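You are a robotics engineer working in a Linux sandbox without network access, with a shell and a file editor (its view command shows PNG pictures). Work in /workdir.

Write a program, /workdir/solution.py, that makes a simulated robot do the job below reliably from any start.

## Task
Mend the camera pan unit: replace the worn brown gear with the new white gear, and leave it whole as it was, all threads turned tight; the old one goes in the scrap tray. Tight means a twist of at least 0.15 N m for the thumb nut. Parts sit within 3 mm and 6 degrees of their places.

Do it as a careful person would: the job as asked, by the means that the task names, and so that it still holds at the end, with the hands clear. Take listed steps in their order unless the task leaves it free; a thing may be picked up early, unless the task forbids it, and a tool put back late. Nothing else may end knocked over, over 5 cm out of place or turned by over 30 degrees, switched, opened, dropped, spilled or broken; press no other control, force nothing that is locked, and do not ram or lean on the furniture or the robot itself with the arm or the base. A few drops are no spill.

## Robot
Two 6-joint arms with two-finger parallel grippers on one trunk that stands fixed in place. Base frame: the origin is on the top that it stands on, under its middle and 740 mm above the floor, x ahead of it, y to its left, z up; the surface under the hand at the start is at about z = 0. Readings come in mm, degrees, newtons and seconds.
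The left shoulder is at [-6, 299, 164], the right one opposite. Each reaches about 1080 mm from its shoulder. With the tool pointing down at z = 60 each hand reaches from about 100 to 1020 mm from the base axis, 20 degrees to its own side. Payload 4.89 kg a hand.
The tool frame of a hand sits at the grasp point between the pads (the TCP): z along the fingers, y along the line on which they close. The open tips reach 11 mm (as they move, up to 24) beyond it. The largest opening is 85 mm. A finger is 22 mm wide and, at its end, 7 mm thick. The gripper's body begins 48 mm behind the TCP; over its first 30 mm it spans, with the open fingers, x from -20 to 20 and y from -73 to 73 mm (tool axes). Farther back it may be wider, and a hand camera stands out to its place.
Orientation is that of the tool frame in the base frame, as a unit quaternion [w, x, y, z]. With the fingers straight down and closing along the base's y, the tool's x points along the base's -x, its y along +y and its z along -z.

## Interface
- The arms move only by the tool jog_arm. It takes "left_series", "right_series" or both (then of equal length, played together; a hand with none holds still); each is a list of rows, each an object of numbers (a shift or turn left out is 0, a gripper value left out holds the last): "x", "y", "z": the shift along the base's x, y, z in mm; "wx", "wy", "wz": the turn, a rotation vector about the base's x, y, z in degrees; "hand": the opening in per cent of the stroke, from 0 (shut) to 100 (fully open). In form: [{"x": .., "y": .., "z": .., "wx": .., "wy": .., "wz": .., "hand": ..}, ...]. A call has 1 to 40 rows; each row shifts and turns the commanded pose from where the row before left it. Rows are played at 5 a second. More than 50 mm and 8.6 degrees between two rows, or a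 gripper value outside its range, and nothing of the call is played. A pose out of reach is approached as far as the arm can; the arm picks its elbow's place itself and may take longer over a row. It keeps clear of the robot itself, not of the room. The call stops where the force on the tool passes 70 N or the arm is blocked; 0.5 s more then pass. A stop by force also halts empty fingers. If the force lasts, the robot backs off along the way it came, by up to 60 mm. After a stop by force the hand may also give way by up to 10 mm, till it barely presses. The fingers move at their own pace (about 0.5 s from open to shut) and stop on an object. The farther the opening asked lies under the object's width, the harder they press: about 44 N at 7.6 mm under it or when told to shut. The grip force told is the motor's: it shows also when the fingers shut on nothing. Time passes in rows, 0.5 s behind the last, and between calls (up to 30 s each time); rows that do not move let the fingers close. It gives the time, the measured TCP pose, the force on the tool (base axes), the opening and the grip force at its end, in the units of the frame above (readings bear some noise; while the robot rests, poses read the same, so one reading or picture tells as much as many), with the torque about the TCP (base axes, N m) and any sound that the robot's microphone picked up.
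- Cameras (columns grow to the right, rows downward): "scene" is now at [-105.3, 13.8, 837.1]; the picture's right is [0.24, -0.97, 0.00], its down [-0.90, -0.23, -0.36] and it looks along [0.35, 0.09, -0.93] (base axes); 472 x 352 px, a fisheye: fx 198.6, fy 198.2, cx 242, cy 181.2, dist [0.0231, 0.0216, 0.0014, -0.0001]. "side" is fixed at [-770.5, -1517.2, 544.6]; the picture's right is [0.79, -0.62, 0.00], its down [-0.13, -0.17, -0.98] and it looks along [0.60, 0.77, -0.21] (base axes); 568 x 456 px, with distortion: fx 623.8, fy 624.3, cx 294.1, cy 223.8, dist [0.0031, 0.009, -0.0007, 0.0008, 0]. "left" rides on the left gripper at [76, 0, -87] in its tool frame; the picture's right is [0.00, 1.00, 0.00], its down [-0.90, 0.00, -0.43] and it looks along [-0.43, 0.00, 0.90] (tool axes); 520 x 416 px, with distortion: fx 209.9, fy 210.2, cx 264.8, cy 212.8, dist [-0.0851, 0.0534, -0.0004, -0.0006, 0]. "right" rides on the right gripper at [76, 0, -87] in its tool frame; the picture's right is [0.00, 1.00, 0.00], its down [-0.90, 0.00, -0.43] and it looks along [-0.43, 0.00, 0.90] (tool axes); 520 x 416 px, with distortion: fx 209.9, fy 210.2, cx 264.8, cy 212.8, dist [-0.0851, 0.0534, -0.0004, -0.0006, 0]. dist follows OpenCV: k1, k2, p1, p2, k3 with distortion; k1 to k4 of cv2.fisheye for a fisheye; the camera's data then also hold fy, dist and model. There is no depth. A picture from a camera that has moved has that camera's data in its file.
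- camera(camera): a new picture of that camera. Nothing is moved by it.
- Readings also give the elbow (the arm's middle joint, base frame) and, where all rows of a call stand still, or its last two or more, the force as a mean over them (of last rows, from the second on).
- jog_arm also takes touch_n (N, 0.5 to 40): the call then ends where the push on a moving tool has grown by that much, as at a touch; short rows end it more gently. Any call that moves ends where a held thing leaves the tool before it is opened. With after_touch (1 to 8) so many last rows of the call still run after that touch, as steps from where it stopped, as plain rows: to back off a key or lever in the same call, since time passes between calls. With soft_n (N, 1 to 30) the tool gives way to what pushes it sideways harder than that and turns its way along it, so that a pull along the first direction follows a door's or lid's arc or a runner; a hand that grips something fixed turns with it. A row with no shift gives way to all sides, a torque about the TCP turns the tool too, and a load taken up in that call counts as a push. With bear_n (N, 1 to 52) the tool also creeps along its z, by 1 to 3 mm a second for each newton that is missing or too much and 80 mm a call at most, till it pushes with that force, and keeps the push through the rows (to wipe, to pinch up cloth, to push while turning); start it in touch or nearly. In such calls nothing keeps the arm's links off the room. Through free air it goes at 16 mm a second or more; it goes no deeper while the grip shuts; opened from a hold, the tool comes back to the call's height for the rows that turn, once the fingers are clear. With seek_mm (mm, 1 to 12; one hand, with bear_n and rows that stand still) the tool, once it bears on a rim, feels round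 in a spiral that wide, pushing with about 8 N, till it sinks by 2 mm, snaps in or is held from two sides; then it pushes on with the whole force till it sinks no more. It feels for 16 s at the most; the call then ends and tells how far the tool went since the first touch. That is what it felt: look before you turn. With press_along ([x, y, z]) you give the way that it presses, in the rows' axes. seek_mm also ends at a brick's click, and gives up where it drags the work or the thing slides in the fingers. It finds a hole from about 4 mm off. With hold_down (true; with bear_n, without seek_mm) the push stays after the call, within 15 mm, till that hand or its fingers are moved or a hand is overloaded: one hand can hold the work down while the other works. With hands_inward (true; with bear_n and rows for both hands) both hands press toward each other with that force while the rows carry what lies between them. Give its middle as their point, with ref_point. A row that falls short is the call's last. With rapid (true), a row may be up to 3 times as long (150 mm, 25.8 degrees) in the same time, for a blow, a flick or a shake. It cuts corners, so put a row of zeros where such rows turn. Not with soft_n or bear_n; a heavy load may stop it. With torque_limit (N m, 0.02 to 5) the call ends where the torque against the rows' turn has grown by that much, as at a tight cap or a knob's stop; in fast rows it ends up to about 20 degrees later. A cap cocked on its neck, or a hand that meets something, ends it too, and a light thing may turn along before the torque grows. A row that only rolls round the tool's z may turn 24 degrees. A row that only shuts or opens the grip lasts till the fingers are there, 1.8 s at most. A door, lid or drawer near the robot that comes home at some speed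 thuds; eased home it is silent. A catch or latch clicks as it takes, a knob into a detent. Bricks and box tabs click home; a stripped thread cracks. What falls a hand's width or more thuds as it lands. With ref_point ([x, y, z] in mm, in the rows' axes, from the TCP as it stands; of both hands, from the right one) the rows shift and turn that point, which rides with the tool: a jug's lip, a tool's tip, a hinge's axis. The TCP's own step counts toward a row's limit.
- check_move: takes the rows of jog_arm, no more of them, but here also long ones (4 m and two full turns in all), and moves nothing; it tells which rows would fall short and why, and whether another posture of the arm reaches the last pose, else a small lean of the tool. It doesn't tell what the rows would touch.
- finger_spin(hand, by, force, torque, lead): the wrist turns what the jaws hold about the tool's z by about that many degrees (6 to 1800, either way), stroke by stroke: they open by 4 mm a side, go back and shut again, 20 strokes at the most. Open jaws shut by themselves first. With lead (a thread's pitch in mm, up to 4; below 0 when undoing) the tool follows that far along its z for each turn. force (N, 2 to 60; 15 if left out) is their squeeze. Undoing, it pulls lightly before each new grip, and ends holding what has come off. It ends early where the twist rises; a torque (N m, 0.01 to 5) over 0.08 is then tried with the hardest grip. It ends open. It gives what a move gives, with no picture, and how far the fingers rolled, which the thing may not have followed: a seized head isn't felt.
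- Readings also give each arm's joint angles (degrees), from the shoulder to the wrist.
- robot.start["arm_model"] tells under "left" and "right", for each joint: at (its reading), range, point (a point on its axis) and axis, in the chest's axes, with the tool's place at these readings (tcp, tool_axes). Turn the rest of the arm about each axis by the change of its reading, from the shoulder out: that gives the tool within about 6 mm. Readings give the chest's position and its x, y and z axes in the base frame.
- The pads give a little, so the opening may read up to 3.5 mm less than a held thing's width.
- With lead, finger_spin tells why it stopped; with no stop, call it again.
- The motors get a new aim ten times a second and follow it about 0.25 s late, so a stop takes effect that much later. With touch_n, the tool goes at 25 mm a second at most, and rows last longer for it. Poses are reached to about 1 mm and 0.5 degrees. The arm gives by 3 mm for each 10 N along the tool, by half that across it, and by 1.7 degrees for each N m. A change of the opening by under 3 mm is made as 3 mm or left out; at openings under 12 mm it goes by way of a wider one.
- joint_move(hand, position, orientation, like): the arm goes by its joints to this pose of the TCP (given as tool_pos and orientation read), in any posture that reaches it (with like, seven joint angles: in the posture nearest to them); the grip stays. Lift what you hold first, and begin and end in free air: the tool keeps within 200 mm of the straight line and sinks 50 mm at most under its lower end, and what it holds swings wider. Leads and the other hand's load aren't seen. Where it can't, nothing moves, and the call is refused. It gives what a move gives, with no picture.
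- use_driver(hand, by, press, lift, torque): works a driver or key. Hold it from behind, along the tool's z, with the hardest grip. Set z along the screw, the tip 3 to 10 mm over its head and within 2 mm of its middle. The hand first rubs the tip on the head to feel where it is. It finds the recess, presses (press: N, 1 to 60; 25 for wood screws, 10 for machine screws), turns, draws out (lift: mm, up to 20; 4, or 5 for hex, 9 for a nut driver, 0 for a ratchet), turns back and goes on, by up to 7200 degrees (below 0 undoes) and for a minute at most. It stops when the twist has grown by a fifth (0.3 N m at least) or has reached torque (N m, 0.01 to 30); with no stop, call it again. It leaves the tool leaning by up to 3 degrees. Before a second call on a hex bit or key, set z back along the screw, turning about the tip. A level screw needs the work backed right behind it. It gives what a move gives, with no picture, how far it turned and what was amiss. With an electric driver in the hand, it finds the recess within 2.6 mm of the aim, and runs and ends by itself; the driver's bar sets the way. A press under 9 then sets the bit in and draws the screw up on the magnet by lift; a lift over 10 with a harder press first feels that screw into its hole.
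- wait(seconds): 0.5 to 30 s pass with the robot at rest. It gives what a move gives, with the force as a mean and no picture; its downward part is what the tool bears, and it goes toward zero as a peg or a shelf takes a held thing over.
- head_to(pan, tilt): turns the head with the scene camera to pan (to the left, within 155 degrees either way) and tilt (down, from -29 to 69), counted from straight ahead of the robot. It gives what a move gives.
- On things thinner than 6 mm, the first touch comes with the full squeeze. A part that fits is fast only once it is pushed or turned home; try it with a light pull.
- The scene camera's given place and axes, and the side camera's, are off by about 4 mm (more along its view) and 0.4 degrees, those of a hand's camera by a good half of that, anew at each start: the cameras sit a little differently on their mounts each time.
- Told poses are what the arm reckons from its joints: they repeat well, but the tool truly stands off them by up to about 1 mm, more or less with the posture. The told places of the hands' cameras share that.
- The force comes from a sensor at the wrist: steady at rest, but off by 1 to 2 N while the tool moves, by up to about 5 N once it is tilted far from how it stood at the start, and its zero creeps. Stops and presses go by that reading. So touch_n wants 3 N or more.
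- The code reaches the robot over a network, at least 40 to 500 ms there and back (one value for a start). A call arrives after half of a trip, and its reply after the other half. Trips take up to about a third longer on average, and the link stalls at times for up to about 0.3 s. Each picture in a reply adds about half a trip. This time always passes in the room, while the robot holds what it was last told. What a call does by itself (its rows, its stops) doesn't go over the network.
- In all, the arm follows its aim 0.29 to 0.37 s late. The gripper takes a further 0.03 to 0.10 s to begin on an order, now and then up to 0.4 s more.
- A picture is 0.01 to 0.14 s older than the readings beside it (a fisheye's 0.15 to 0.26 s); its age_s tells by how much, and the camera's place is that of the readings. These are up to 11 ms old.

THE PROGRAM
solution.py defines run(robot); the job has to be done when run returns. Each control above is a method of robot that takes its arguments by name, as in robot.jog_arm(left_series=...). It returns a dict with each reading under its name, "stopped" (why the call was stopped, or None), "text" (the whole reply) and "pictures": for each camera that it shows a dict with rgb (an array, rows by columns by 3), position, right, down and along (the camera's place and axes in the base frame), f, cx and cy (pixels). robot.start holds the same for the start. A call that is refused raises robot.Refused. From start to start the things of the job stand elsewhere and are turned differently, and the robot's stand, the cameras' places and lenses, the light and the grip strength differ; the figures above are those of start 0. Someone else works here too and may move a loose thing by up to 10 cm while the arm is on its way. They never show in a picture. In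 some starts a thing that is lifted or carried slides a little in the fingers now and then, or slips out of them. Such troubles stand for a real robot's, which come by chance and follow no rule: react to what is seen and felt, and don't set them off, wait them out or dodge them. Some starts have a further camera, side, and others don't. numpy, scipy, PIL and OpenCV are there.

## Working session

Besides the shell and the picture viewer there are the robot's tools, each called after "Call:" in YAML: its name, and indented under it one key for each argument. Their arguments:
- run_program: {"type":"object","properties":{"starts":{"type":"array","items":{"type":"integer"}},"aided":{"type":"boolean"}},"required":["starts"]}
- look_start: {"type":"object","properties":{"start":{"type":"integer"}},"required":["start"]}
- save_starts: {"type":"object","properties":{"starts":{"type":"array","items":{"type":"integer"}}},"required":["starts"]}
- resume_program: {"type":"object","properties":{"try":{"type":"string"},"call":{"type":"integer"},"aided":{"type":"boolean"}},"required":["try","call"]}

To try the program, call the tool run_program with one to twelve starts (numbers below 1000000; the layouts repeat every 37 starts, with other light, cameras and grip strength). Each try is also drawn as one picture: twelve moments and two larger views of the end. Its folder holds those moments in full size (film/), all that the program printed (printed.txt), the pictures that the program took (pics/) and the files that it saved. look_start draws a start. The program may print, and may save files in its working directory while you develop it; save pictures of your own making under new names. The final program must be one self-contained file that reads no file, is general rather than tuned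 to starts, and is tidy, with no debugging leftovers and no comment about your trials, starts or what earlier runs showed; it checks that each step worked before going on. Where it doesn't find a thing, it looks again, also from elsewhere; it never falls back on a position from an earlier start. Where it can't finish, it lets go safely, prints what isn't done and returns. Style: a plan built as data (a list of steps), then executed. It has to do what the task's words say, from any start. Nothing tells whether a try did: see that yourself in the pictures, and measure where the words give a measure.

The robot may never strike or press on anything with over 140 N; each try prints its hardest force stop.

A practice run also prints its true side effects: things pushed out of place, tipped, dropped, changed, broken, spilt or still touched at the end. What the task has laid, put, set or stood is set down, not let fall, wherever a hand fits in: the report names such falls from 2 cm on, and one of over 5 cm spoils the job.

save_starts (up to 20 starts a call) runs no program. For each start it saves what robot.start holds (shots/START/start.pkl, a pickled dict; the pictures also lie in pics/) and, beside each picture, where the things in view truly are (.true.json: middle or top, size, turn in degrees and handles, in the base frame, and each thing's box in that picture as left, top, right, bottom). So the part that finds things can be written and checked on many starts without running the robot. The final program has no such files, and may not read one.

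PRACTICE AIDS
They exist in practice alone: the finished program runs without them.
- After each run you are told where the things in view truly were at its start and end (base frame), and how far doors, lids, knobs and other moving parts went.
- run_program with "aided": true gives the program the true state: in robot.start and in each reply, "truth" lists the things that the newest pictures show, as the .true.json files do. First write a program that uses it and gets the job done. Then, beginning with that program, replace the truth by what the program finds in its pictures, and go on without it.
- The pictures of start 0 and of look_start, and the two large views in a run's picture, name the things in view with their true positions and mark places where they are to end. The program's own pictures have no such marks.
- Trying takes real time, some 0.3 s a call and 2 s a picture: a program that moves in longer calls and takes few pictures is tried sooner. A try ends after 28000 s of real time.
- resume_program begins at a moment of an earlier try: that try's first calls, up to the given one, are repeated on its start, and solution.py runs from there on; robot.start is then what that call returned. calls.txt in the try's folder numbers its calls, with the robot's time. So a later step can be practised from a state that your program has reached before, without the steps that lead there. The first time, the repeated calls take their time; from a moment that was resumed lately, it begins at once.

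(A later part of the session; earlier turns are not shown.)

View /workdir/v/a.png

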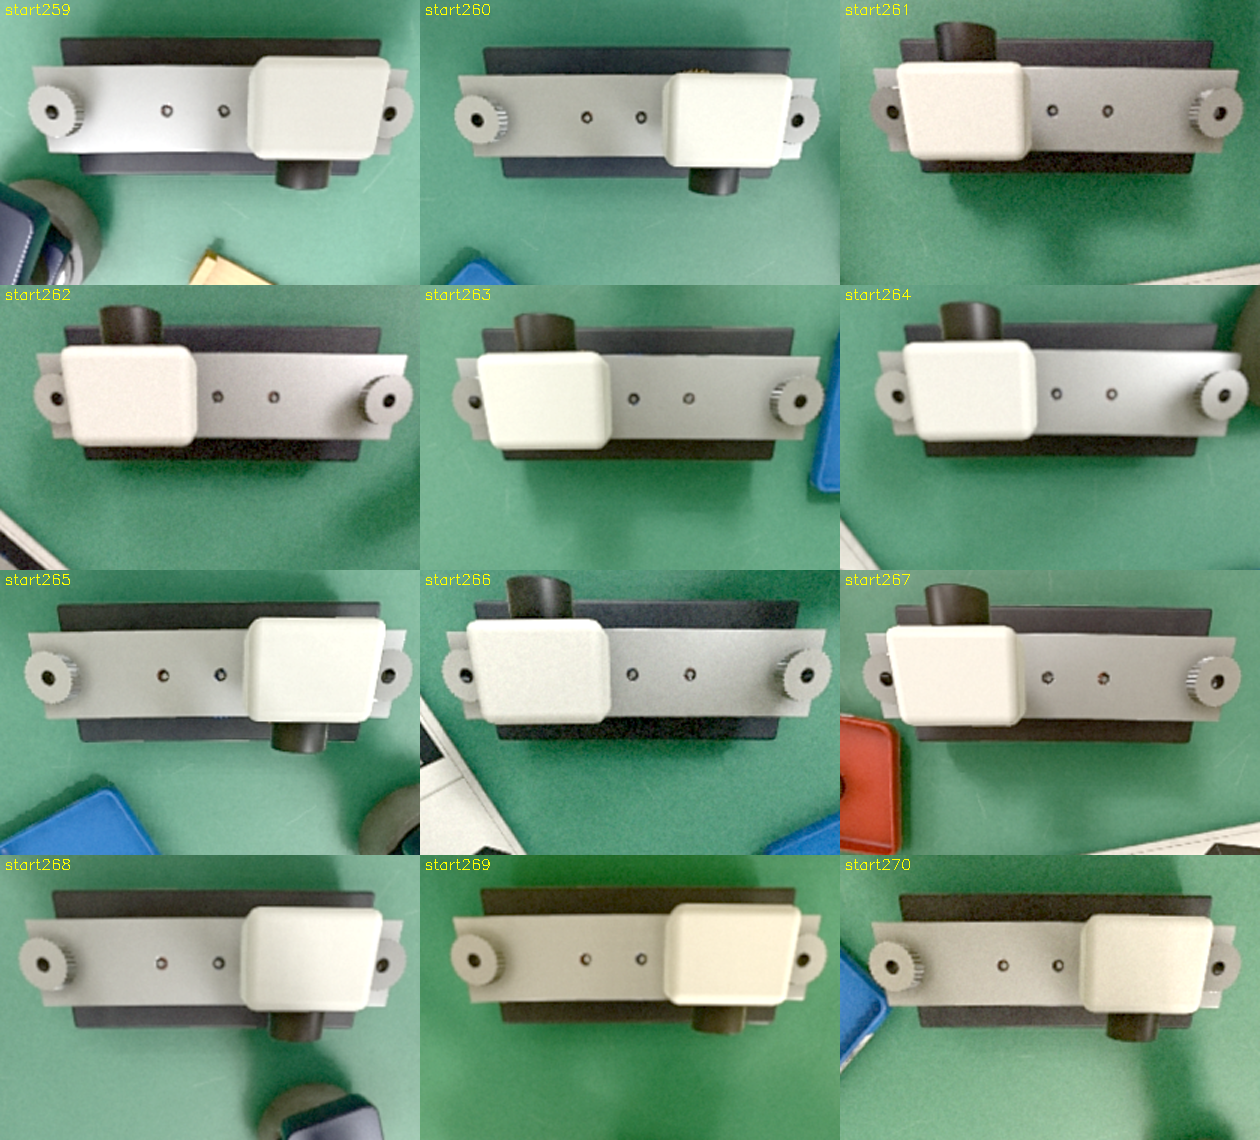

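View /workdir/v/b.png

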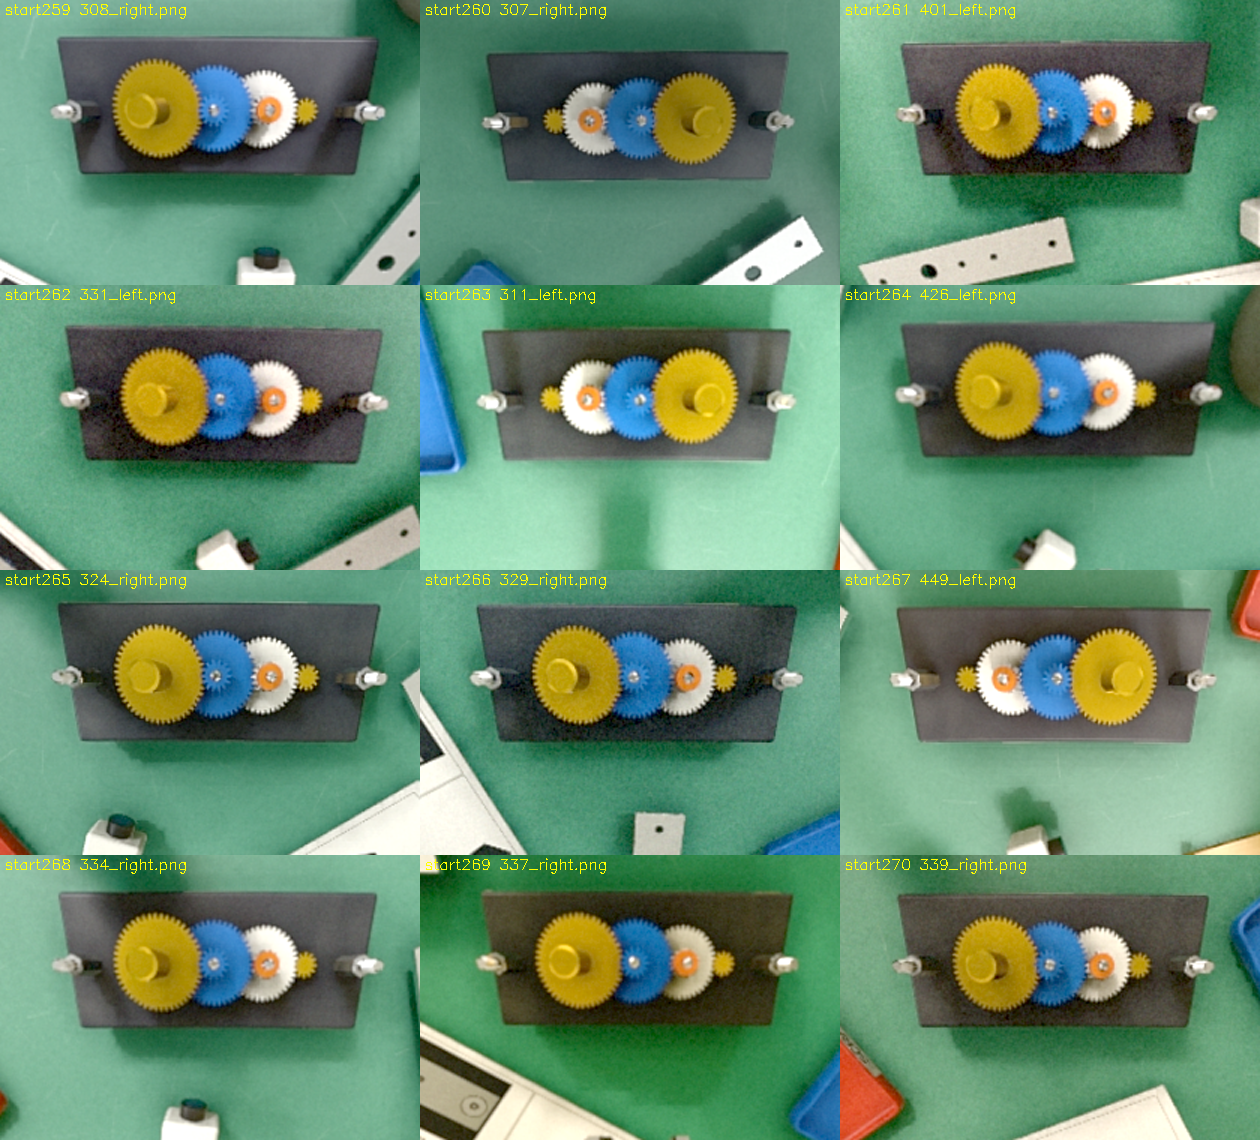

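```bash
cd /workdir && sed -n 1,420p solution.py
```

```text
"""Mend the camera pan unit: swap the worn brown gear for the new white one.

Lengths are in mm and angles in degrees, in the robot's base frame. The unit's own frame has
u along its row of axles (from the motor towards the output shaft) and v to the left of that.
"""
import collections
import contextlib
import functools
import itertools
from dataclasses import dataclass, replace

import cv2
import numpy as np
from scipy import ndimage
from scipy.optimize import differential_evolution, least_squares
from scipy.spatial.transform import Rotation


class Trouble(Exception):
    """A step did not work out."""


class OutOfReach(Trouble):
    """This arm has no free pose for what was asked of it."""


def wrap(angle):
    return (angle + 180.0) % 360.0 - 180.0


def along(angle):
    return np.stack([np.cos(np.radians(angle)), np.sin(np.radians(angle))], -1)


def turned(points, angle):
    """Plane points turned about the origin."""
    points = np.asarray(points, float)
    return points[..., :1] * along(angle) + points[..., 1:2] * along(angle + 90.0)


def stance(yaw, lean, spin=0.0):
    """The axes of a thing that is turned to `yaw`, leans that way, and is then spun about its own z."""
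    return Rotation.from_euler("zyz", [spin, lean, yaw], degrees=True).as_matrix()


def unit(vectors):
    return vectors / np.maximum(np.linalg.norm(vectors, axis=-1, keepdims=True), 1e-9)


def at_height(xy, z):
    xy = np.asarray(xy, float)[..., :2]
    return np.concatenate([xy, np.broadcast_to(z, xy.shape[:-1])[..., None]], -1)


def places(spots, yaws):
    """Every spot (x, y, z) with every yaw, as rows."""
    return np.array([[*spot, yaw] for spot in spots for yaw in yaws], float)


# ------------------------------------------------------------------------------------------ arms

def tool_axes(yaw, lean):
    """Fingers down, closing across `yaw`. The wrist leans towards `yaw`; the camera is on the other side."""
    return stance(yaw, lean) @ np.diag([-1.0, 1.0, -1.0])


class Arm:
    """One arm. Its fingers point down unless a lean is given, so that a pose is a point and a yaw."""

    WRIST_OFFSET = 134.0
    TWIST_LIMIT = 168.0
    STROKE = 85.0

    def __init__(self, robot, side):
        self.robot, self.side = robot, side
        self.sign = 1.0 if side == "left" else -1.0
        self.base = np.array(robot.start["arm_model"][side]["point"][0][:2])
        self.elbow_room = np.inf
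        self.aim, self.aim_axes = np.zeros(3), np.eye(3)
        self.read(robot.start, trust=1.0)

    def read(self, reply, trust):
        w, x, y, z = reply[self.side + "_orientation"]
        self.pos = np.array(reply[self.side + "_tool_pos"], float)
        self.axes = Rotation.from_quat([x, y, z, w]).as_matrix()
        self.force = np.array(reply[self.side + "_wrist_force"], float)
        self.width = reply[self.side + "_grip_width"]
        self.stopped, self.text = reply["stopped"], reply["text"]
        self.rebase(trust)

    def rebase(self, trust):
        """Draw the reckoned commanded pose, from which all rows count, towards the measured one."""
        drift = Rotation.from_matrix(self.axes @ self.aim_axes.T).as_rotvec()
        self.aim = self.aim + trust * (self.pos - self.aim)
        self.aim_axes = Rotation.from_rotvec(trust * drift).as_matrix() @ self.aim_axes

    @property
    def yaw(self):
        return np.degrees(np.arctan2(-self.axes[1, 0], -self.axes[0, 0]))

    @property
    def lean(self):
        return np.degrees(np.arcsin(self.aim_axes[2, 0]))

    def radius(self, point):
        return np.linalg.norm(np.asarray(point)[..., :2] - self.base, axis=-1)

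    def spans(self, point, margin=0.0):
        """Whether the arm can work there. The nearer to its base, the farther the elbow stands out behind."""
        radius = self.radius(point)
        elbow = self.base[1] - 1.11 * (505.0 - radius) * along(self.heading(point))[..., 1]
        return ((radius > 245.0 + margin) & (radius < 885.0 - margin) & (np.asarray(point)[..., 0] > -40.0)
                & (self.sign * elbow < self.elbow_room - margin))

    def heading(self, point):
        """The way the arm points when the tool is at `point`."""
        dx, dy = np.moveaxis(np.asarray(point)[..., :2] - self.base, -1, 0)
        aside = np.arcsin(self.WRIST_OFFSET / np.maximum(np.hypot(dx, dy), self.WRIST_OFFSET))
        return np.degrees(np.arctan2(dy, dx) + self.sign * aside)

    def twist(self, point, yaw):
        return wrap(yaw - self.heading(point))

    def rows_to(self, point, yaw, lean, step):
        """Rows along a straight line, with the wrist turning the way round that it is free to."""
        twists = self.twist(self.aim, self.yaw), self.twist(point, yaw)
        for count in itertools.count(1):
            path = np.linspace(self.aim, point, count + 1)
            yaws = np.unwrap(self.heading(path), period=360) + np.linspace(*twists, count + 1)
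            leans = np.linspace(self.lean, lean, count + 1)
            if np.linalg.norm(path[1] - path[0]) <= step and np.hypot(np.diff(yaws), np.diff(leans)).max() <= 7.5:
                break
        axes = [self.aim_axes, *map(tool_axes, yaws[1:], leans[1:])]
        return [np.r_[path[i + 1] - path[i], Rotation.from_matrix(axes[i + 1] @ axes[i].T).as_rotvec(degrees=True)]
                for i in range(count)]

    def series(self, rows, opening=None):
        extra = {} if opening is None else {"hand": 100.0 * opening / self.STROKE}
        return {self.side + "_series": [dict(zip(("x", "y", "z", "wx", "wy", "wz"), map(float, row)), **extra)
                                        for row in rows]}

    def play(self, rows, opening=None, **options):
        """Play rows of six numbers; tells whether they ran to their end."""
        for first in range(0, len(rows), 40):
            batch = rows[first:first + 40]
            reply = self.robot.jog_arm(**self.series(batch, opening), **options)
            for row in batch:
                self.aim = self.aim + row[:3]
                self.aim_axes = Rotation.from_rotvec(row[3:], degrees=True).as_matrix() @ self.aim_axes
            upset = reply["stopped"] or "bear_n" in options or "out of reach" in reply["text"]
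            self.read(reply, trust=1.0 if upset else 0.2)
            if self.stopped:
                return False
        return True

    def move(self, point, yaw, opening=None, lean=0.0, step=45.0, within=2.0, **options):
        """Go to a pose and correct what is left of the way; tells whether the tool got there."""
        for _ in range(4):
            if not self.play(self.rows_to(np.asarray(point, float), yaw, lean, step), opening, **options):
                return False
            left = max(np.linalg.norm(self.pos - point), 1.5 * abs(wrap(self.yaw - yaw)))
            if left < within:
                break
            self.rebase(0.6)
        return left < 3.0

    def lift_to(self, z, **options):
        """Go straight up or down; tells whether nothing stopped it."""
        step = options.pop("step", 45.0)
        count = max(int(np.ceil(abs(z - self.aim[2]) / step)), 1)
        return self.play([np.array([0, 0, (z - self.aim[2]) / count, 0, 0, 0])] * count, **options)

    def set_opening(self, opening):
        self.play([np.zeros(6)], opening)

    def press(self, force, rows=2, **options):
        self.play([np.zeros(6)] * rows, bear_n=force, **options)

    def wiggle(self, force):
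        """Press while turning to and fro, so that a gear that rides on its neighbour drops into mesh."""
        self.play([np.array([0, 0, 0, 0, 0, turn]) for turn in np.repeat([4.0, -4.0, -4.0, 4.0], 3)], bear_n=force)

    def spin(self, **options):
        self.read(self.robot.finger_spin(hand=self.side, **options), trust=1.0)

    def reaches(self, point, yaw, lean, height):
        """Whether the tool can come down to a pose from a height, by the robot's own reckoning."""
        above = at_height(point, max(point[2], height))
        turn = (wrap(self.heading(point) - self.heading(self.aim))
                + self.twist(point, yaw) - self.twist(self.aim, self.yaw))
        rows = [np.r_[above - self.aim, 0, 0, turn], np.r_[0, 0, 0, lean * along(yaw + 90), 0],
                np.r_[point - above, 0, 0, 0]]
        return "fall short" not in self.robot.check_move(**self.series(rows))["text"]

    def rest(self, twist=0.0):
        """Fold up over the arm's own base, out of the way of the other arm and of the head camera."""
        heading = -60.0 * self.sign
        point = at_height(self.base + turned([240.0, -self.sign * self.WRIST_OFFSET], heading), 680.0)
        return self.move(point, heading + twist)


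# -------------------------------------------------------------------------------------- pictures

@dataclass(frozen=True)
class Pose:
    """Where the middle of a thing's foot is, how it is turned, and how far it is tilted towards `yaw`."""
    x: float
    y: float
    yaw: float = 0.0
    z: float = 0.0
    tilt: float = 0.0
    spin: float = 0.0

    @property
    def xy(self):
        return np.array([self.x, self.y])

    def place(self, points):
        return np.asarray(points, float) @ stance(self.yaw, self.tilt, self.spin).T + [self.x, self.y, self.z]

    def local(self, points):
        return turned(np.asarray(points, float)[..., :2] - self.xy, -self.yaw)


# Colours as log(red / green) and log(blue / green), counted from the colour of the mat.
PALETTE = [("mat", 0.0, 0.0), ("mat", -0.3, -0.3), ("grey", 0.72, 0.25), ("blue", -0.4, 1.05), ("red", 2.1, -0.25),
           ("brown", 1.0, -0.25), ("brown", 1.3, -0.8), ("brown", 1.7, -1.15), ("brown", 1.1, -2.0)]


class View:
    """A picture with its camera: `axes` has the picture's right, down and line of sight as rows."""

    def __init__(self, picture):
        self.lens = picture
        brightness = max(picture["rgb"].mean(), 1.0)
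        self.usable = brightness > 12.0
        self.rgb = picture["rgb"].astype(np.float32) * np.float32(max(45.0 / brightness, 1.0))
        self.position = np.array(picture["position"], float)
        self.axes = np.array([picture["right"], picture["down"], picture["along"]], float)
        self.zoom = np.ones(3)
        self.hidden = False

    def colours(self):
        """An image for each named colour: one where the picture has it."""
        red, green, blue = np.moveaxis(np.log(cv2.GaussianBlur(self.rgb, (0, 0), 0.8) + 10), -1, 0)
        tone = np.stack([red - green, blue - green, green], -1)
        greenish = (tone[..., 0] < -0.25) & (np.abs(tone[..., 1] + 0.45) < 0.42) & (green > 3.4)
        if greenish.sum() < 500:
            raise Trouble("the mat is not in the picture")
        mat = np.median(tone[greenish], axis=0)
        hue, light = (tone[..., :2] - mat[:2]) * 0.72 / (0.05 - mat[0]), green - mat[2]
        nearest = np.argmin([np.linalg.norm(hue - shade, axis=-1) for _, *shade in PALETTE], axis=0)
        names = np.array([name for name, *_ in PALETTE])
        masks = {name: (names == name)[nearest] for name in names}
        masks["light"] = masks["grey"] & (light > -0.3)
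        masks["dark"] = (masks["grey"] | masks["brown"]) & (light < -0.3)
        return {name: np.where(self.hidden, np.nan, mask).astype(np.float32) for name, mask in masks.items()}

    def rays(self, points):
        return (points - self.position) @ self.axes.T * self.zoom

    def on_plane(self, rays, z):
        way = rays / self.zoom @ self.axes
        return self.position + way * ((z - self.position[2]) / way[..., 2])[..., None]

    def pixels(self, points):
        lens, k = self.lens, self.lens["dist"]
        ray = self.rays(points)
        x, y = np.moveaxis(ray[..., :2] / np.maximum(ray[..., 2:], 1e-3), -1, 0)
        r2 = np.minimum(x * x + y * y, 1e4)
        if lens["model"] == "fisheye":
            angle = np.arctan(np.sqrt(r2))
            gain = angle * np.polyval([*k[::-1], 1.0], angle ** 2) / np.maximum(np.sqrt(r2), 1e-9)
            x, y = x * gain, y * gain
        else:
            gain = 1 + r2 * (k[0] + r2 * (k[1] + r2 * k[4]))
            x, y = (x * gain + 2 * k[2] * x * y + k[3] * (r2 + 2 * x * x),
                    y * gain + 2 * k[3] * x * y + k[2] * (r2 + 2 * y * y))
        return np.stack([lens["f"] * x + lens["cx"], lens["fy"] * y + lens["cy"]], -1)

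    def sample(self, points, image=None):
        """What the picture (or an image laid over it) shows at these points; NaN outside it."""
        image = self.rgb if image is None else image
        pixels = np.clip(self.pixels(points), -9, 9999).astype(np.float32).reshape(len(points), -1, 2)
        values = cv2.remap(image, pixels, None, cv2.INTER_LINEAR, borderValue=(np.nan,) * 4)
        return values.reshape(points.shape[:-1] + image.shape[2:])

    def shows(self, colours, points):
        """How far the picture has one of these colours at each point; NaN where it does not show the point."""
        return self.sample(points, sum(self.colours[colour] for colour in colours.split()))


class HandView(View):
    """A hand camera's picture, placed from the tool's pose and the camera's mount, with the fingers left out.

    A mount is seven numbers: how the camera is shifted and turned from where it is meant to sit
    on the tool, and by how many per cent its focal length differs.
    """

    SEAT = np.array([76.0, 0.0, -87.0])
    SEAT_AXES = Rotation.from_euler("y", -25.5, degrees=True).apply([[0, 1, 0], [-1, 0, 0], [0, 0, 1]])
    MOUNT_SPREAD = np.array([1.8, 1.8, 2.4, 0.25, 0.25, 0.25, 0.5])

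    def __init__(self, picture, tool_pos, mount):
        super().__init__(picture)
        self.tool_pos, self.told_axes = tool_pos, self.axes
        self.remount(mount)
        rows, columns = np.indices(self.rgb.shape[:2])
        self.hidden = rows - picture["cy"] > 10 + 0.9 * np.maximum(np.abs(columns - picture["cx"]) - 115, 0)

    def remount(self, mount):
        self.position = self.tool_pos + self.told_axes.T @ self.SEAT_AXES @ (self.SEAT + mount[:3])
        self.axes = Rotation.from_rotvec(mount[3:6], degrees=True).as_matrix() @ self.told_axes
        self.zoom = np.array([1 + mount[6] / 100, 1 + mount[6] / 100, 1.0])


# An outline is an array of short edge pieces in a thing's own frame: x, y, z, outward nx, ny.

def rectangle(length, width, z, corner=3.0, centre=(0.0, 0.0), pitch=4.0):
    pieces = []
    for side, (half, depth) in enumerate([(width / 2, length / 2), (length / 2, width / 2)] * 2):
        span = half - corner - pitch / 2
        for t in np.linspace(-span, span, max(2, round(2 * span / pitch) + 1)):
            pieces.append([*(turned([depth, t], 90 * side) + centre), z, *along(90 * side)])
    return np.array(pieces)


def circle(diameter, z, centre=(0.0, 0.0), count=24):
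    outward = along(np.arange(count) * 360.0 / count)
    return np.c_[outward * diameter / 2 + centre, np.full(count, z), outward]


def find_edges(view, thing, pose, reach, step=0.2):
    """Where a thing's hue gives way to that of the ground: the pieces that have such an edge, and its rays.

    Only hue counts, so that neither the sheen on a dark thing nor the shadow beside a bright one is
    an edge. Where the camera sees a wall, its foot is taken.
    """
    outline = thing.outline.copy()
    outline[((pose.local(view.position) - outline[:, :2]) * outline[:, 3:]).sum(1) > 0, 2] = 0.0
    points, outward = pose.place(outline[:, :3]), at_height(turned(outline[:, 3:], pose.yaw), 0.0)
    pixel = (view.position[2] - points[:, 2].mean()) / view.lens["f"]
    margin = int(3.5 * pixel / step)
    offsets = step * np.arange(-int(reach / step) - margin, int(reach / step) + margin + 1)
    if not thing.dark:
        offsets = -offsets
    sideways = np.cross([0.0, 0.0, 1.0], outward)
    grid = (points[:, None, None] + offsets[:, None, None] * outward[:, None, None]
            + np.linspace(-2.5, 2.5, 7)[:, None] * sideways[:, None, None])
    profile = np.nan_to_num(view.sample(grid).mean(2))
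    dim, bright = (unit(np.median(unit(half), axis=(0, 1))) for half in np.array_split(profile, 2, axis=1))
    level = profile @ unit(bright - dim * (dim @ bright))
    slope = ndimage.gaussian_filter1d(level, 1.4 * pixel / step, axis=1, order=1)
    rows, peak = np.arange(len(level)), margin + slope[:, margin:-margin].argmax(1)
    before, top, after = (slope[rows, peak + i] for i in (-1, 0, 1))
    low, high = level[rows, peak - margin], level[rows, peak + margin]
    found = profile.any(2).all(1) & (top > np.maximum(before, after)) & (high > 2 + 1.5 * np.maximum(low, 0))
    fraction = 0.5 * (before - after) / np.minimum(before - 2 * top + after, -1e-9)
    shift = offsets[peak] + (offsets[1] - offsets[0]) * fraction
    return outline[found], view.rays(points + shift[:, None] * outward)[found]


def misfit(view, pieces, rays, pose):
    """How far outside its piece of the outline each found edge lies."""
    seen = pose.local(view.on_plane(rays, pieces[:, 2] + pose.z))
    return ((seen - pieces[:, :2]) * pieces[:, 3:]).sum(1)


def fit_outline(view, thing, pose, reach=4.0):
    """Refine a pose on a picture's edges; also gives the share of the outline that was confirmed."""
    guess = np.array([pose.x, pose.y, pose.yaw, 0.0])
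    for reach in (reach, 2.5, 2.0):
        pieces, rays = find_edges(view, thing, Pose(*guess[:3], pose.z), reach)
        start = guess.copy()

        def errors(p):
            held = (p - [*start[:3], 0.0]) * [0.02, 0.02, 0.02 if thing.period else 100.0, 0.5]
            return np.r_[misfit(view, pieces, rays, Pose(*p[:3], pose.z)) - p[3], held]

        solution = least_squares(errors, guess, loss="cauchy", f_scale=reach / 6)
        guess = solution.x
    return Pose(*guess[:3], pose.z), (np.abs(solution.fun[:-4]) < 0.7).sum() / len(thing.outline)


def fit_mount(views, thing, pose):
    """The camera mount that makes pictures from several sides agree on a thing's outline, and its pose."""
    poses = [fit_outline(view, thing, pose, 6.0)[0] for view in views]
    guess = np.r_[np.zeros(7), pose.x, pose.y, pose.yaw, 0.0]
    for reach in (2.5, 2.0):
        edges = [find_edges(view, thing, seen, reach) for view, seen in zip(views, poses)]

        def errors(p):
            for view in views:
                view.remount(p[:7])
            misfits = [misfit(view, *found, Pose(*p[7:10])) - p[10] for view, found in zip(views, edges)]
            return np.concatenate([0.5 * p[:7] / HandView.MOUNT_SPREAD, [0.3 * p[10]], *misfits])

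        for loss in ("soft_l1", "cauchy"):
            guess = least_squares(errors, guess, loss=loss, f_scale=0.3).x
        typical_error = np.median(np.abs(errors(guess)))
        poses = [Pose(*guess[7:10])] * len(views)
    if typical_error > 0.5:
        raise Trouble("the pictures of the unit do not agree with each other")
    return guess[:7], poses[0]


# ------------------------------------------------------------------------- the things of the job

@dataclass(frozen=True)
class Box:
    """A rectangle in a thing's own frame, or the band of width `band` around it."""
    length: float
    width: float
    u: float = 0.0
    v: float = 0.0
    band: float = 0.0

    @property
    def reach(self):
```

```bash
cd /workdir && for s in 261 264 267 270; do echo == $s; cat runs/052_start$s/printed.txt | head -60; done; ls runs/052_start261
```

```text
== 261
put on the brass output gear: the fingers met something on their way down to the brass output gear
put on the brass output gear: the brass output gear does not go down its pin
The worn gear is in the scrap tray, and the unit is whole again with the new gear in it.
== 264
take off the thumb nut at the output end: the thumb nut at the output end slipped out of the fingers
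The worn gear is in the scrap tray, and the unit is whole again with the new gear in it.
== 267
take off the study camera: the study camera slipped out of the fingers
The worn gear is in the scrap tray, and the unit is whole again with the new gear in it.
== 270
put on the new white gear: the fingers did not close on the new white gear
The worn gear is in the scrap tray, and the unit is whole again with the new gear in it.
calls.txt
film
film.png
pics
printed.txt
solution.py
```

```bash
cd /workdir && sed -n 420,800p solution.py
```

```text
    def reach(self):
        return np.hypot(abs(self.u) + self.length / 2, abs(self.v) + self.width / 2) + self.band

    @property
    def discs(self):
        """A row of (u, v, radius) that covers it."""
        ends = (self.length - self.width / 2) / 2
        return [(self.u + u, self.v, 0.6 * self.width) for u in np.linspace(-ends, ends, 2 + int(ends / 13))]

    def distance(self, points):
        beyond = np.abs(points - [self.u, self.v]) - [self.length / 2, self.width / 2]
        return np.linalg.norm(np.maximum(beyond, 0), axis=-1)

    def covers(self, points):
        distance = self.distance(points)
        return (distance > 0) & (distance <= self.band) if self.band else distance == 0


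@dataclass(frozen=True)
class Disc:
    """A disc in a thing's own frame, or the band of width `band` around it."""
    diameter: float
    u: float = 0.0
    v: float = 0.0
    band: float = 0.0

    @property
    def width(self):
        return self.diameter

    @property
    def reach(self):
        return np.hypot(self.u, self.v) + self.diameter / 2 + self.band

    @property
    def discs(self):
        return [(self.u, self.v, self.diameter / 2)]

    def distance(self, points):
        return np.maximum(np.linalg.norm(points - [self.u, self.v], axis=-1) - self.diameter / 2, 0)

    covers = Box.covers


@dataclass(frozen=True, eq=False)
class Thing:
    """The room that a thing takes up and how it looks, in its own frame."""
    name: str
    blocks: list            # (area, top)
    pattern: list           # (colours, height, area, weight): how it is told from other things
    period: float           # the turn after which it looks the same again; 0 if it is round
    outline: object         # its sharp edges, by which it is measured

    @property
    def height(self):
        return max(top for _, top in self.blocks)

    @property
    def footprint(self):
        return self.blocks[0][0]

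    @property
    def colours(self):
        return self.pattern[0][0]

    @property
    def hue(self):
        return self.colours.split()[0].replace("light", "grey")

    @property
    def dark(self):
        return self is UNIT


@dataclass(frozen=True, eq=False)
class Part(Thing):
    """A part of the unit, which sits on a pin: an axle, a stud or the output shaft."""
    u: float                # where its pin stands along the unit
    pin: float              # height of the pin's tip
    rest: float             # height of its foot when it lies loosely on the pin
    seat: float             # height of its foot when it is home
    grip: float             # height of the TCP above its foot
    width: float            # what the fingers read when they hold it
    opening: float          # the opening with which they come and go
    turns: tuple            # yaws of the hand against the unit at which there is room for the fingers
    body: list              # its convex pieces, the main one first
    lies: list              # the ways in which it can come to rest: (least tilt, greatest tilt, spin)
    trim: str = ""          # colours of its further pieces, if they differ from those of the main one
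    fit: str = "loose"      # or "thread" or "snap"

    @property
    def middle(self):
        return np.array([self.footprint.u, self.footprint.v, self.body[0][:, 2].mean()])


def prism(bottom, top, width, length=0.0, corner=3.0):
    """Points on the lower and on the upper rim of a cylinder, or of a block with rounded corners."""
    outward = along(np.arange(7.5, 360, 15))
    rim = outward * width / 2
    if length:
        rim = corner * outward + np.sign(outward) * [length / 2 - corner, width / 2 - corner]
    return np.vstack([at_height(rim, bottom), at_height(rim, top)])


GROUND = "mat blue red"     # the colours of the mat and of the trays


def tray(name, colour):
    rims = [Box(140, 4, v=v) for v in (-58, 58)] + [Box(4, 120, u=u) for u in (-68, 68)]
    pattern = [(colour, 12, Box(140, 120), 1.0), (colour, 12, Box(146, 126, band=16), -0.7),
               ("mat", 0, Box(156, 136, band=20), 0.3)]
    return Thing(name, [(rim, 18) for rim in rims], pattern, 180, None)


def round_part(name, colours, *cylinders, lies=((0, 0, 0), (180, 180, 0), (40, 150, 0)), **placing):
    diameter, _, face = cylinders[0]
    around = Disc(diameter + 5, band=6)
    pattern = [(colours, face, Disc(diameter - 3), 1.0), (colours, face, around, -1.0), (GROUND, face, around, 0.5)]
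    blocks = [(Disc(size), top) for size, _, top in cylinders]
    return Part(name, blocks, pattern, 0, circle(diameter + 1, face), lies=lies,
                body=[prism(bottom, top, size) for size, bottom, top in cylinders], **placing)


def gear(name, colours, diameter, u, seat, height=22, grip=31.5, width=12):
    return round_part(name, colours, (diameter, 0, 5), (width, 0, height), u=u, pin=83, rest=seat, seat=seat,
                      grip=grip, width=width, opening=30, turns=ACROSS)


def nut(name, u):
    return round_part(name, "grey", (22, 7, 18), (14, 0, 7), u=u, pin=96, rest=89.5, seat=83,
                      grip=27.6, width=21.8, opening=34, turns=tuple(range(0, 360, 30)), fit="thread")


def housing_outline():
    """The housing's top edges, less those that the plate or the study camera's lens may hide."""
    pieces = rectangle(188, 78, 44, corner=1, pitch=3)
    u, v = pieces[:, :2].T
    return pieces[(np.abs(v) > 27) & ~((u > 20) & (u < 75) & (v < 0))]


ACROSS = (0, 20, -20, 40, -40, 180, 160, -160, 140, -140)
LEAFLET_LEAN = 0.49
TRAY_FLOOR = 4.0
HOUSING_TOP = 44.0
MAT_LENGTH = 1230.0

UNIT = Thing("pan unit", [(Box(190, 80), 44), *[(Disc(14, u), 96) for u in (-78, 78)],
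                          *[(Disc(6, u), 83) for u in (-27, 2, 33)]],
             [("mat", 44, Box(190, 80), -1.0), ("mat", 30, Box(200, 90, band=15), 1.0),
              ("dark", 44, Box(186, 10, v=33), 0.5), ("dark", 44, Box(186, 10, v=-33), 0.5)],
             360, housing_outline())
WHOLE_UNIT = UNIT.pattern + [("light", 84, Box(180, 36), 1.0), ("light", 144, Box(40, 30, u=33), 0.3)]
SPARES_TRAY, SCRAP_TRAY = tray("spares tray", "blue"), tray("scrap tray", "red")
LEAFLET = Thing("leaflet", [(Box(440, 220 - LEAFLET_LEAN * z, v=98 + LEAFLET_LEAN * z / 2), z + 15)
                            for z in range(0, 256, 15)],
                [("mat", 0, Box(420, 90, v=50), -1.0), ("mat", 0, Box(420, 30, v=-20), 1.0),
                 ("light", 0, Box(420, 24, v=16), 0.5), ("light", 180, Box(420, 24, v=180 * LEAFLET_LEAN), 0.5),
                 ("mat", 0, Box(24, 60, u=228, v=30), 0.3), ("mat", 0, Box(24, 60, u=-228, v=30), 0.3)],
                360, None)
ROBOT = Thing("robot", [(Box(150, 60, u=-5), 100), (Disc(116), 55), (Disc(44, u=-20), 900),
                        (Disc(160, u=60, v=420), 190), (Disc(160, u=60, v=-420), 190)], [], 360, None)
WALL = Thing("wall", [(Box(1000, 4000, u=500), 2000)], [], 360, None)

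WORN_GEAR = gear("worn brown gear", "brown", 40, u=-27, seat=46)
NEW_GEAR = gear("new white gear", "light", 40, u=-27, seat=46)
BLUE_GEAR = gear("blue gear", "blue", 44, u=2, seat=54)
BRASS_GEAR = gear("brass output gear", "brown", 48, u=33, seat=62, height=50, grip=45, width=14)
SPACER = round_part("spacer", "brown red", (13, 0, 9), u=-27, pin=83, rest=68, seat=68, grip=25.5, width=13,
                    opening=28, turns=ACROSS, lies=[(0, 0, 0), (85, 90, 0)])
NUTS = MOTOR_NUT, OUTPUT_NUT = nut("thumb nut at the motor end", -78), nut("thumb nut at the output end", 78)
NUT_BORE = [("dark", 18, Disc(5), 1.0), ("dark", 18, Disc(9, band=5), -1.0)]
PLATE = Part("bearing plate", [(Box(184, 40), 6)],
             [("light", 6, Box(180, 36), 1.0), ("light", 6, Box(188, 44, band=8), -0.7),
              (GROUND, 6, Box(188, 44, band=8), 0.5),
              ("light", 6, Disc(9, u=33), -0.2), ("light", 6, Disc(9, u=-33, v=8), 0.2)],
             360, rectangle(184, 40, 6, corner=2, pitch=3),
             u=0, pin=112, rest=78, seat=78, grip=10, width=40, opening=55, turns=(0, 180),
             body=[prism(0, 6, 40, 184)], lies=[(0, 0, 0), (1, 30, 0)])
LENS = prism(-29, -15, 19)[:, [0, 2, 1]] + [0, 0, 28]
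STUDY_CAMERA = Part("study camera", [(Box(44, 44, v=-7), 43)],
                    [("light", 43, Box(42, 30), 1.0), ("light", 43, Box(48, 36, band=6), -0.7),
                     ("dark", 32, Box(16, 8, v=-23), 0.4)],
                    360, rectangle(43, 31, 42, corner=5, pitch=3),
                    u=33, pin=112, rest=111, seat=101, grip=38, width=44, opening=64, turns=(90, -90),
                    body=[prism(12, 43, 31, 44), prism(0, 12, 19), LENS], trim="dark", fit="snap",
                    lies=[(0, 0, 0), (180, 180, 0), *[(35, 100, spin) for spin in range(0, 360, 90)]])


# -------------------------------------------------------------------------------- finding things

class Chart:
    """A square grid on the bench, on which pictures are laid out as seen from above."""

    def __init__(self, centre, half, pitch):
        self.pitch = pitch
        steps = pitch * np.arange(-np.ceil(half / pitch), np.ceil(half / pitch) + 1)
        self.points = np.stack(np.meshgrid(steps + centre[0], steps + centre[1], indexing="ij"), -1)

    def layer(self, views, colours, z):
        """How much of these colours the views show at height z; for the mat, whether any view does."""
        seen = np.array([view.shows(colours, at_height(self.points, z)) for view in views])
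        if colours == "mat":
            return np.nan_to_num(seen).max(0)
        return np.nansum(seen, 0) / np.maximum(np.isfinite(seen).sum(0), 1)

    def value(self, layer, points):
        cells = (np.asarray(points)[..., :2] - self.points[0, 0]) / self.pitch
        return ndimage.map_coordinates(layer, np.moveaxis(cells, -1, 0), order=1)

    def within(self, radius, pose, tried):
        """The points within a radius of a pose, less those close to poses that have been tried."""
        distances = np.array([np.linalg.norm(self.points - place.xy, axis=-1) for place in (pose, *tried)])
        return (distances[0] < radius) & (distances[1:] > 20).all(0)

    def match(self, views, pattern, yaws, floor=0.0, allowed=1.0):
        """The pose at which a pattern fits best, and its score, which is one for a perfect fit."""
        layers = [self.layer(views, colours, floor + z).astype(np.float32) for colours, z, _, _ in pattern]
        stencil = Chart((0, 0), max(area.reach for _, _, area, _ in pattern), self.pitch).points
        best = None, -np.inf
        for yaw in yaws:
            score = 0.0
            for layer, (_, _, area, weight) in zip(layers, pattern):
                kernel = area.covers(turned(stencil, -yaw)).astype(np.float32)
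                score += weight * cv2.filter2D(layer, -1, kernel / kernel.sum(), borderType=cv2.BORDER_CONSTANT)
            score = cv2.GaussianBlur(score, (0, 0), 0.7) * allowed / sum(max(weight, 0) for *_, weight in pattern)
            if score.max() > best[1]:
                best = Pose(*self.points[np.unravel_index(score.argmax(), score.shape)], yaw, floor), score.max()
        return best


def colour_share(view, colours, area, z, pose):
    """How much of an area, at height z of a thing at this pose, shows these colours."""
    points = Chart((0, 0), area.reach, 1.0).points
    return np.nan_to_num(view.shows(colours, pose.place(at_height(points[area.covers(points)], z)))).mean()


def fit_body(views, part, near, allowed, last):
    """The pose, upright or tumbled, in which a part explains the patches of its colours; None if in none.

    Its lower walls take on the colour of the ground, so that it seems to float a little, and so does
    the top face of a nut where it mirrors the ground.
    """
    size, level = part.footprint.width, near.z + part.height / 2
    chart = Chart(near.xy, 30 + size / 2 + part.footprint.reach, size / 36)
    main, trim = (np.array([view.shows(colours, at_height(chart.points, level)) for view in views])
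                  * allowed(chart.points) for colours in (part.colours, part.trim or part.colours))
    likely = np.uint8((main > 0.5) + 2 * (trim > 0.5))      # one bit for the main piece, one for the others
    possible = likely | np.uint8(3 * ((trim > 0.5) | np.isnan(trim)))

    def posed(tilt, spin, yaw, x, y, bottom):
        points = Pose(0, 0, yaw, 0, tilt, spin).place(part.body).reshape(-1, 3)
        return Pose(*([x, y] - points.mean(0)[:2]), yaw, bottom - points[:, 2].min(), tilt, spin)

    def shadows(p):
        """The part as each view would show it, with its colour bled outwards by the last parameter."""
        pieces, axis = posed(*p[:-1]).place(part.body), stance(p[2], p[0])[:, 2]
        middles = pieces.mean(1)
        pieces += p[-1] * unit(pieces - middles[:, None])
        for view in views:
            cells = (view.on_plane(view.rays(pieces), level)[..., :2] - chart.points[0, 0]) / chart.pitch
            corners = np.int32(16 * cells[..., ::-1])
            shadow = np.zeros(chart.points.shape[:2], np.uint8)
            for i in np.argsort(-np.linalg.norm(middles - view.position, axis=1)):
                cv2.fillConvexPoly(shadow, cv2.convexHull(corners[i]), 2 if i else 1, shift=4)
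            sight = unit(middles[0] - view.position)
            if part in NUTS and sight @ axis < 0 and sight[2] - 2 * (sight @ axis) * axis[2] < -0.1:
                cv2.fillConvexPoly(shadow, cv2.convexHull(np.split(corners[0], 2)[1]), 0, shift=4)
            yield shadow

    def misses(p):
        """Less for a better fit. The two level poses get a bonus if they have fewer ways to adapt than the others.

        The study camera's lens looks much like its socket, so there the pose nearer to the last one gets it.
        """
        drawn = np.array(list(shadows(p)))
        count = np.count_nonzero(drawn) - np.count_nonzero(drawn & likely) - np.count_nonzero(drawn & possible)
        if part is STUDY_CAMERA:
            return count * (1 + 0.04 * np.sum(stance(p[2], p[0], p[1]) * stance(last.yaw, last.tilt, last.spin)))
        return count if part is SPACER else count * {0: 1.055, 180: 1.08}.get(p[0], 1.0)

    def propped(tilt):
        return near.z > 30 or part is PLATE and tilt > 0

    sectors = [(yaw, yaw + 70) for yaw in range(0, 360, 60)]
    ways = [[(least, most), (spin, spin), yaws, *(near.xy[:, None] + [-0.4 * size, 0.4 * size]),
             (near.z + 2, near.z + (45 if propped(least) else 7)), (-1, 2)]
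            for least, most, spin in part.lies for yaws in (sectors if part.period or least < most else [(0, 0)])]
    fits = [differential_evolution(misses, way, popsize=8, maxiter=40, polish=False, seed=0) for way in ways]
    best = min(fits, key=lambda fit: fit.fun).x
    drawn = np.array(list(shadows(best)))
    around = ndimage.binary_dilation(drawn, iterations=10, axes=(1, 2)) & (drawn == 0)
    if np.count_nonzero(drawn & likely) < 0.6 * np.count_nonzero(drawn) or (main[around] > 0.5).mean() > 0.3:
        return None
    tilt, spin, yaw, x, y, bottom, _ = best
    return posed(tilt, spin, yaw, x, y, max(bottom - 3, near.z) if propped(tilt) else near.z)


class Bench:
    """What is known of where things are."""

    def __init__(self):
        self.poses = {ROBOT: Pose(0.0, 0.0)}
        self.seated = {STUDY_CAMERA, MOTOR_NUT, OUTPUT_NUT, PLATE, SPACER, BRASS_GEAR, BLUE_GEAR, WORN_GEAR}
        self.strays, self.fallen_on_pin = set(), set()
        self.chart = Chart((120, 0), 640, 5)
        self.bare, self.ground, self.middle = None, None, 0.0

    def survey(self, views):
        """Find the large things and the mat: its middle, how bare each spot is, and where a stray part can lie."""
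        strip = Chart((250, 0), 800, 5)
        share = strip.layer(views, "mat", 0.0)[np.abs(strip.points[:, 0, 0] - 250) < 60].mean(0)
        beyond = np.abs(strip.points[0, :, 1]) - MAT_LENGTH / 2
        self.middle = strip.points[0, np.convolve(share, -np.sign(beyond) * (np.abs(beyond) < 50), "same").argmax(), 1]
        mat = ndimage.median_filter(self.chart.layer(views, "mat", 0.0), 3) > 0.5
        self.bare = ndimage.distance_transform_edt(mat) * self.chart.pitch
        amid_mat = np.minimum(ndimage.uniform_filter(mat.astype(float), 45) / 0.5, 1.0)
        for thing, pattern, step, allowed in [(UNIT, WHOLE_UNIT, 6, amid_mat), (LEAFLET, LEAFLET.pattern, 4, 1.0),
                                              (SPARES_TRAY, SPARES_TRAY.pattern, 10, 1.0),
                                              (SCRAP_TRAY, SCRAP_TRAY.pattern, 10, 1.0)]:
            self.poses[thing], score = self.chart.match(views, pattern, np.arange(0, thing.period, step), 0.0, allowed)
            if score < 0.5:
                raise Trouble(f"the {thing.name} is not to be seen")
        self.poses[NEW_GEAR] = replace(self.poses[SPARES_TRAY], z=TRAY_FLOOR)
        side = np.sign(self.poses[LEAFLET].x)
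        edge = np.percentile((side * self.chart.points[..., 0] * mat).max(0), 75)
        self.poses[WALL] = Pose(side * edge, 0.0, 90 - 90 * side)
        near = [area.distance(self.poses[thing].local(self.chart.points)) < 60
                for thing in (UNIT, SPARES_TRAY, SCRAP_TRAY) for area, _ in thing.blocks]
        self.ground = 1.0 * ((mat | np.any(near, 0)) & (self.chart.points[..., 0] > -40))

    def seat(self, part):
        housing = self.poses[UNIT]
        return Pose(*(housing.xy + part.u * along(housing.yaw)), housing.yaw, part.seat)

    def place_of(self, thing):
        return self.seat(thing) if thing in self.seated else self.poses[thing]

    def lose(self, part, pose):
        """Note where a part left the fingers; near its pin it may well have landed on that."""
        self.poses[part] = pose
        self.seated.discard(part)
        self.strays.add(part)
        if np.linalg.norm(pose.xy - self.seat(part).xy) < 80:
            self.fallen_on_pin.add(part)

    def room(self, discs, ignore=()):
        """The gap that upright discs (x, y, radius, bottom) leave to everything: the least in each row."""
        gap = np.full(discs.shape[:-2], np.inf)
        for thing in (self.poses.keys() | self.seated) - set(ignore):
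            pose = self.place_of(thing)
            points = pose.local(discs)
            for area, top in thing.blocks:
                gaps = np.maximum(area.distance(points) - discs[..., 2], discs[..., 3] - pose.z - top)
                gap = np.minimum(gap, gaps.min(-1))
        return gap

    def gap(self, points, radius=0.0, bottom=0.0, ignore=()):
        """The gap that one upright disc leaves at each of these points."""
        points = points[..., None, :2]
        return self.room(np.concatenate([points, np.full_like(points, [radius, bottom])], -1), ignore)

    def vacant(self, points, thing, z=0.0):
        """Where a part could lie at about this height without being taken for something else."""
        free = np.ones(points.shape[:-1], bool)
        for other in (self.poses.keys() | self.seated) - {thing, SPARES_TRAY, SCRAP_TRAY}:
            pose = self.place_of(other)
            if isinstance(thing, Part) and (other.hue == thing.hue if isinstance(other, Part) else z < 30):
                for area, top in other.blocks:
                    free &= (area.distance(pose.local(points)) > 0) | (pose.z + top < z)
        return free

    def recognise(self, view, thing, pose, radius, tried=()):
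        """Where a picture shows a thing standing, within a radius of a pose; None if nowhere."""
        reach = max(area.reach for _, _, area, _ in thing.pattern)
        turns = [0]
        if radius >= 30 and thing.period:
            turns = np.arange(-90, 91, 4) if thing is UNIT else np.arange(0, thing.period, 5)
        chart = Chart(pose.xy, radius + reach, 1.0 if reach < 40 else 2.5)
        allowed = chart.within(radius, pose, tried) & self.vacant(chart.points, thing)
        seen, score = chart.match([view], thing.pattern, pose.yaw + np.array(turns), pose.z, allowed)
        return seen if score > (0.6 if radius >= 30 else 0.8 if isinstance(thing, Part) else 0.7) else None
```

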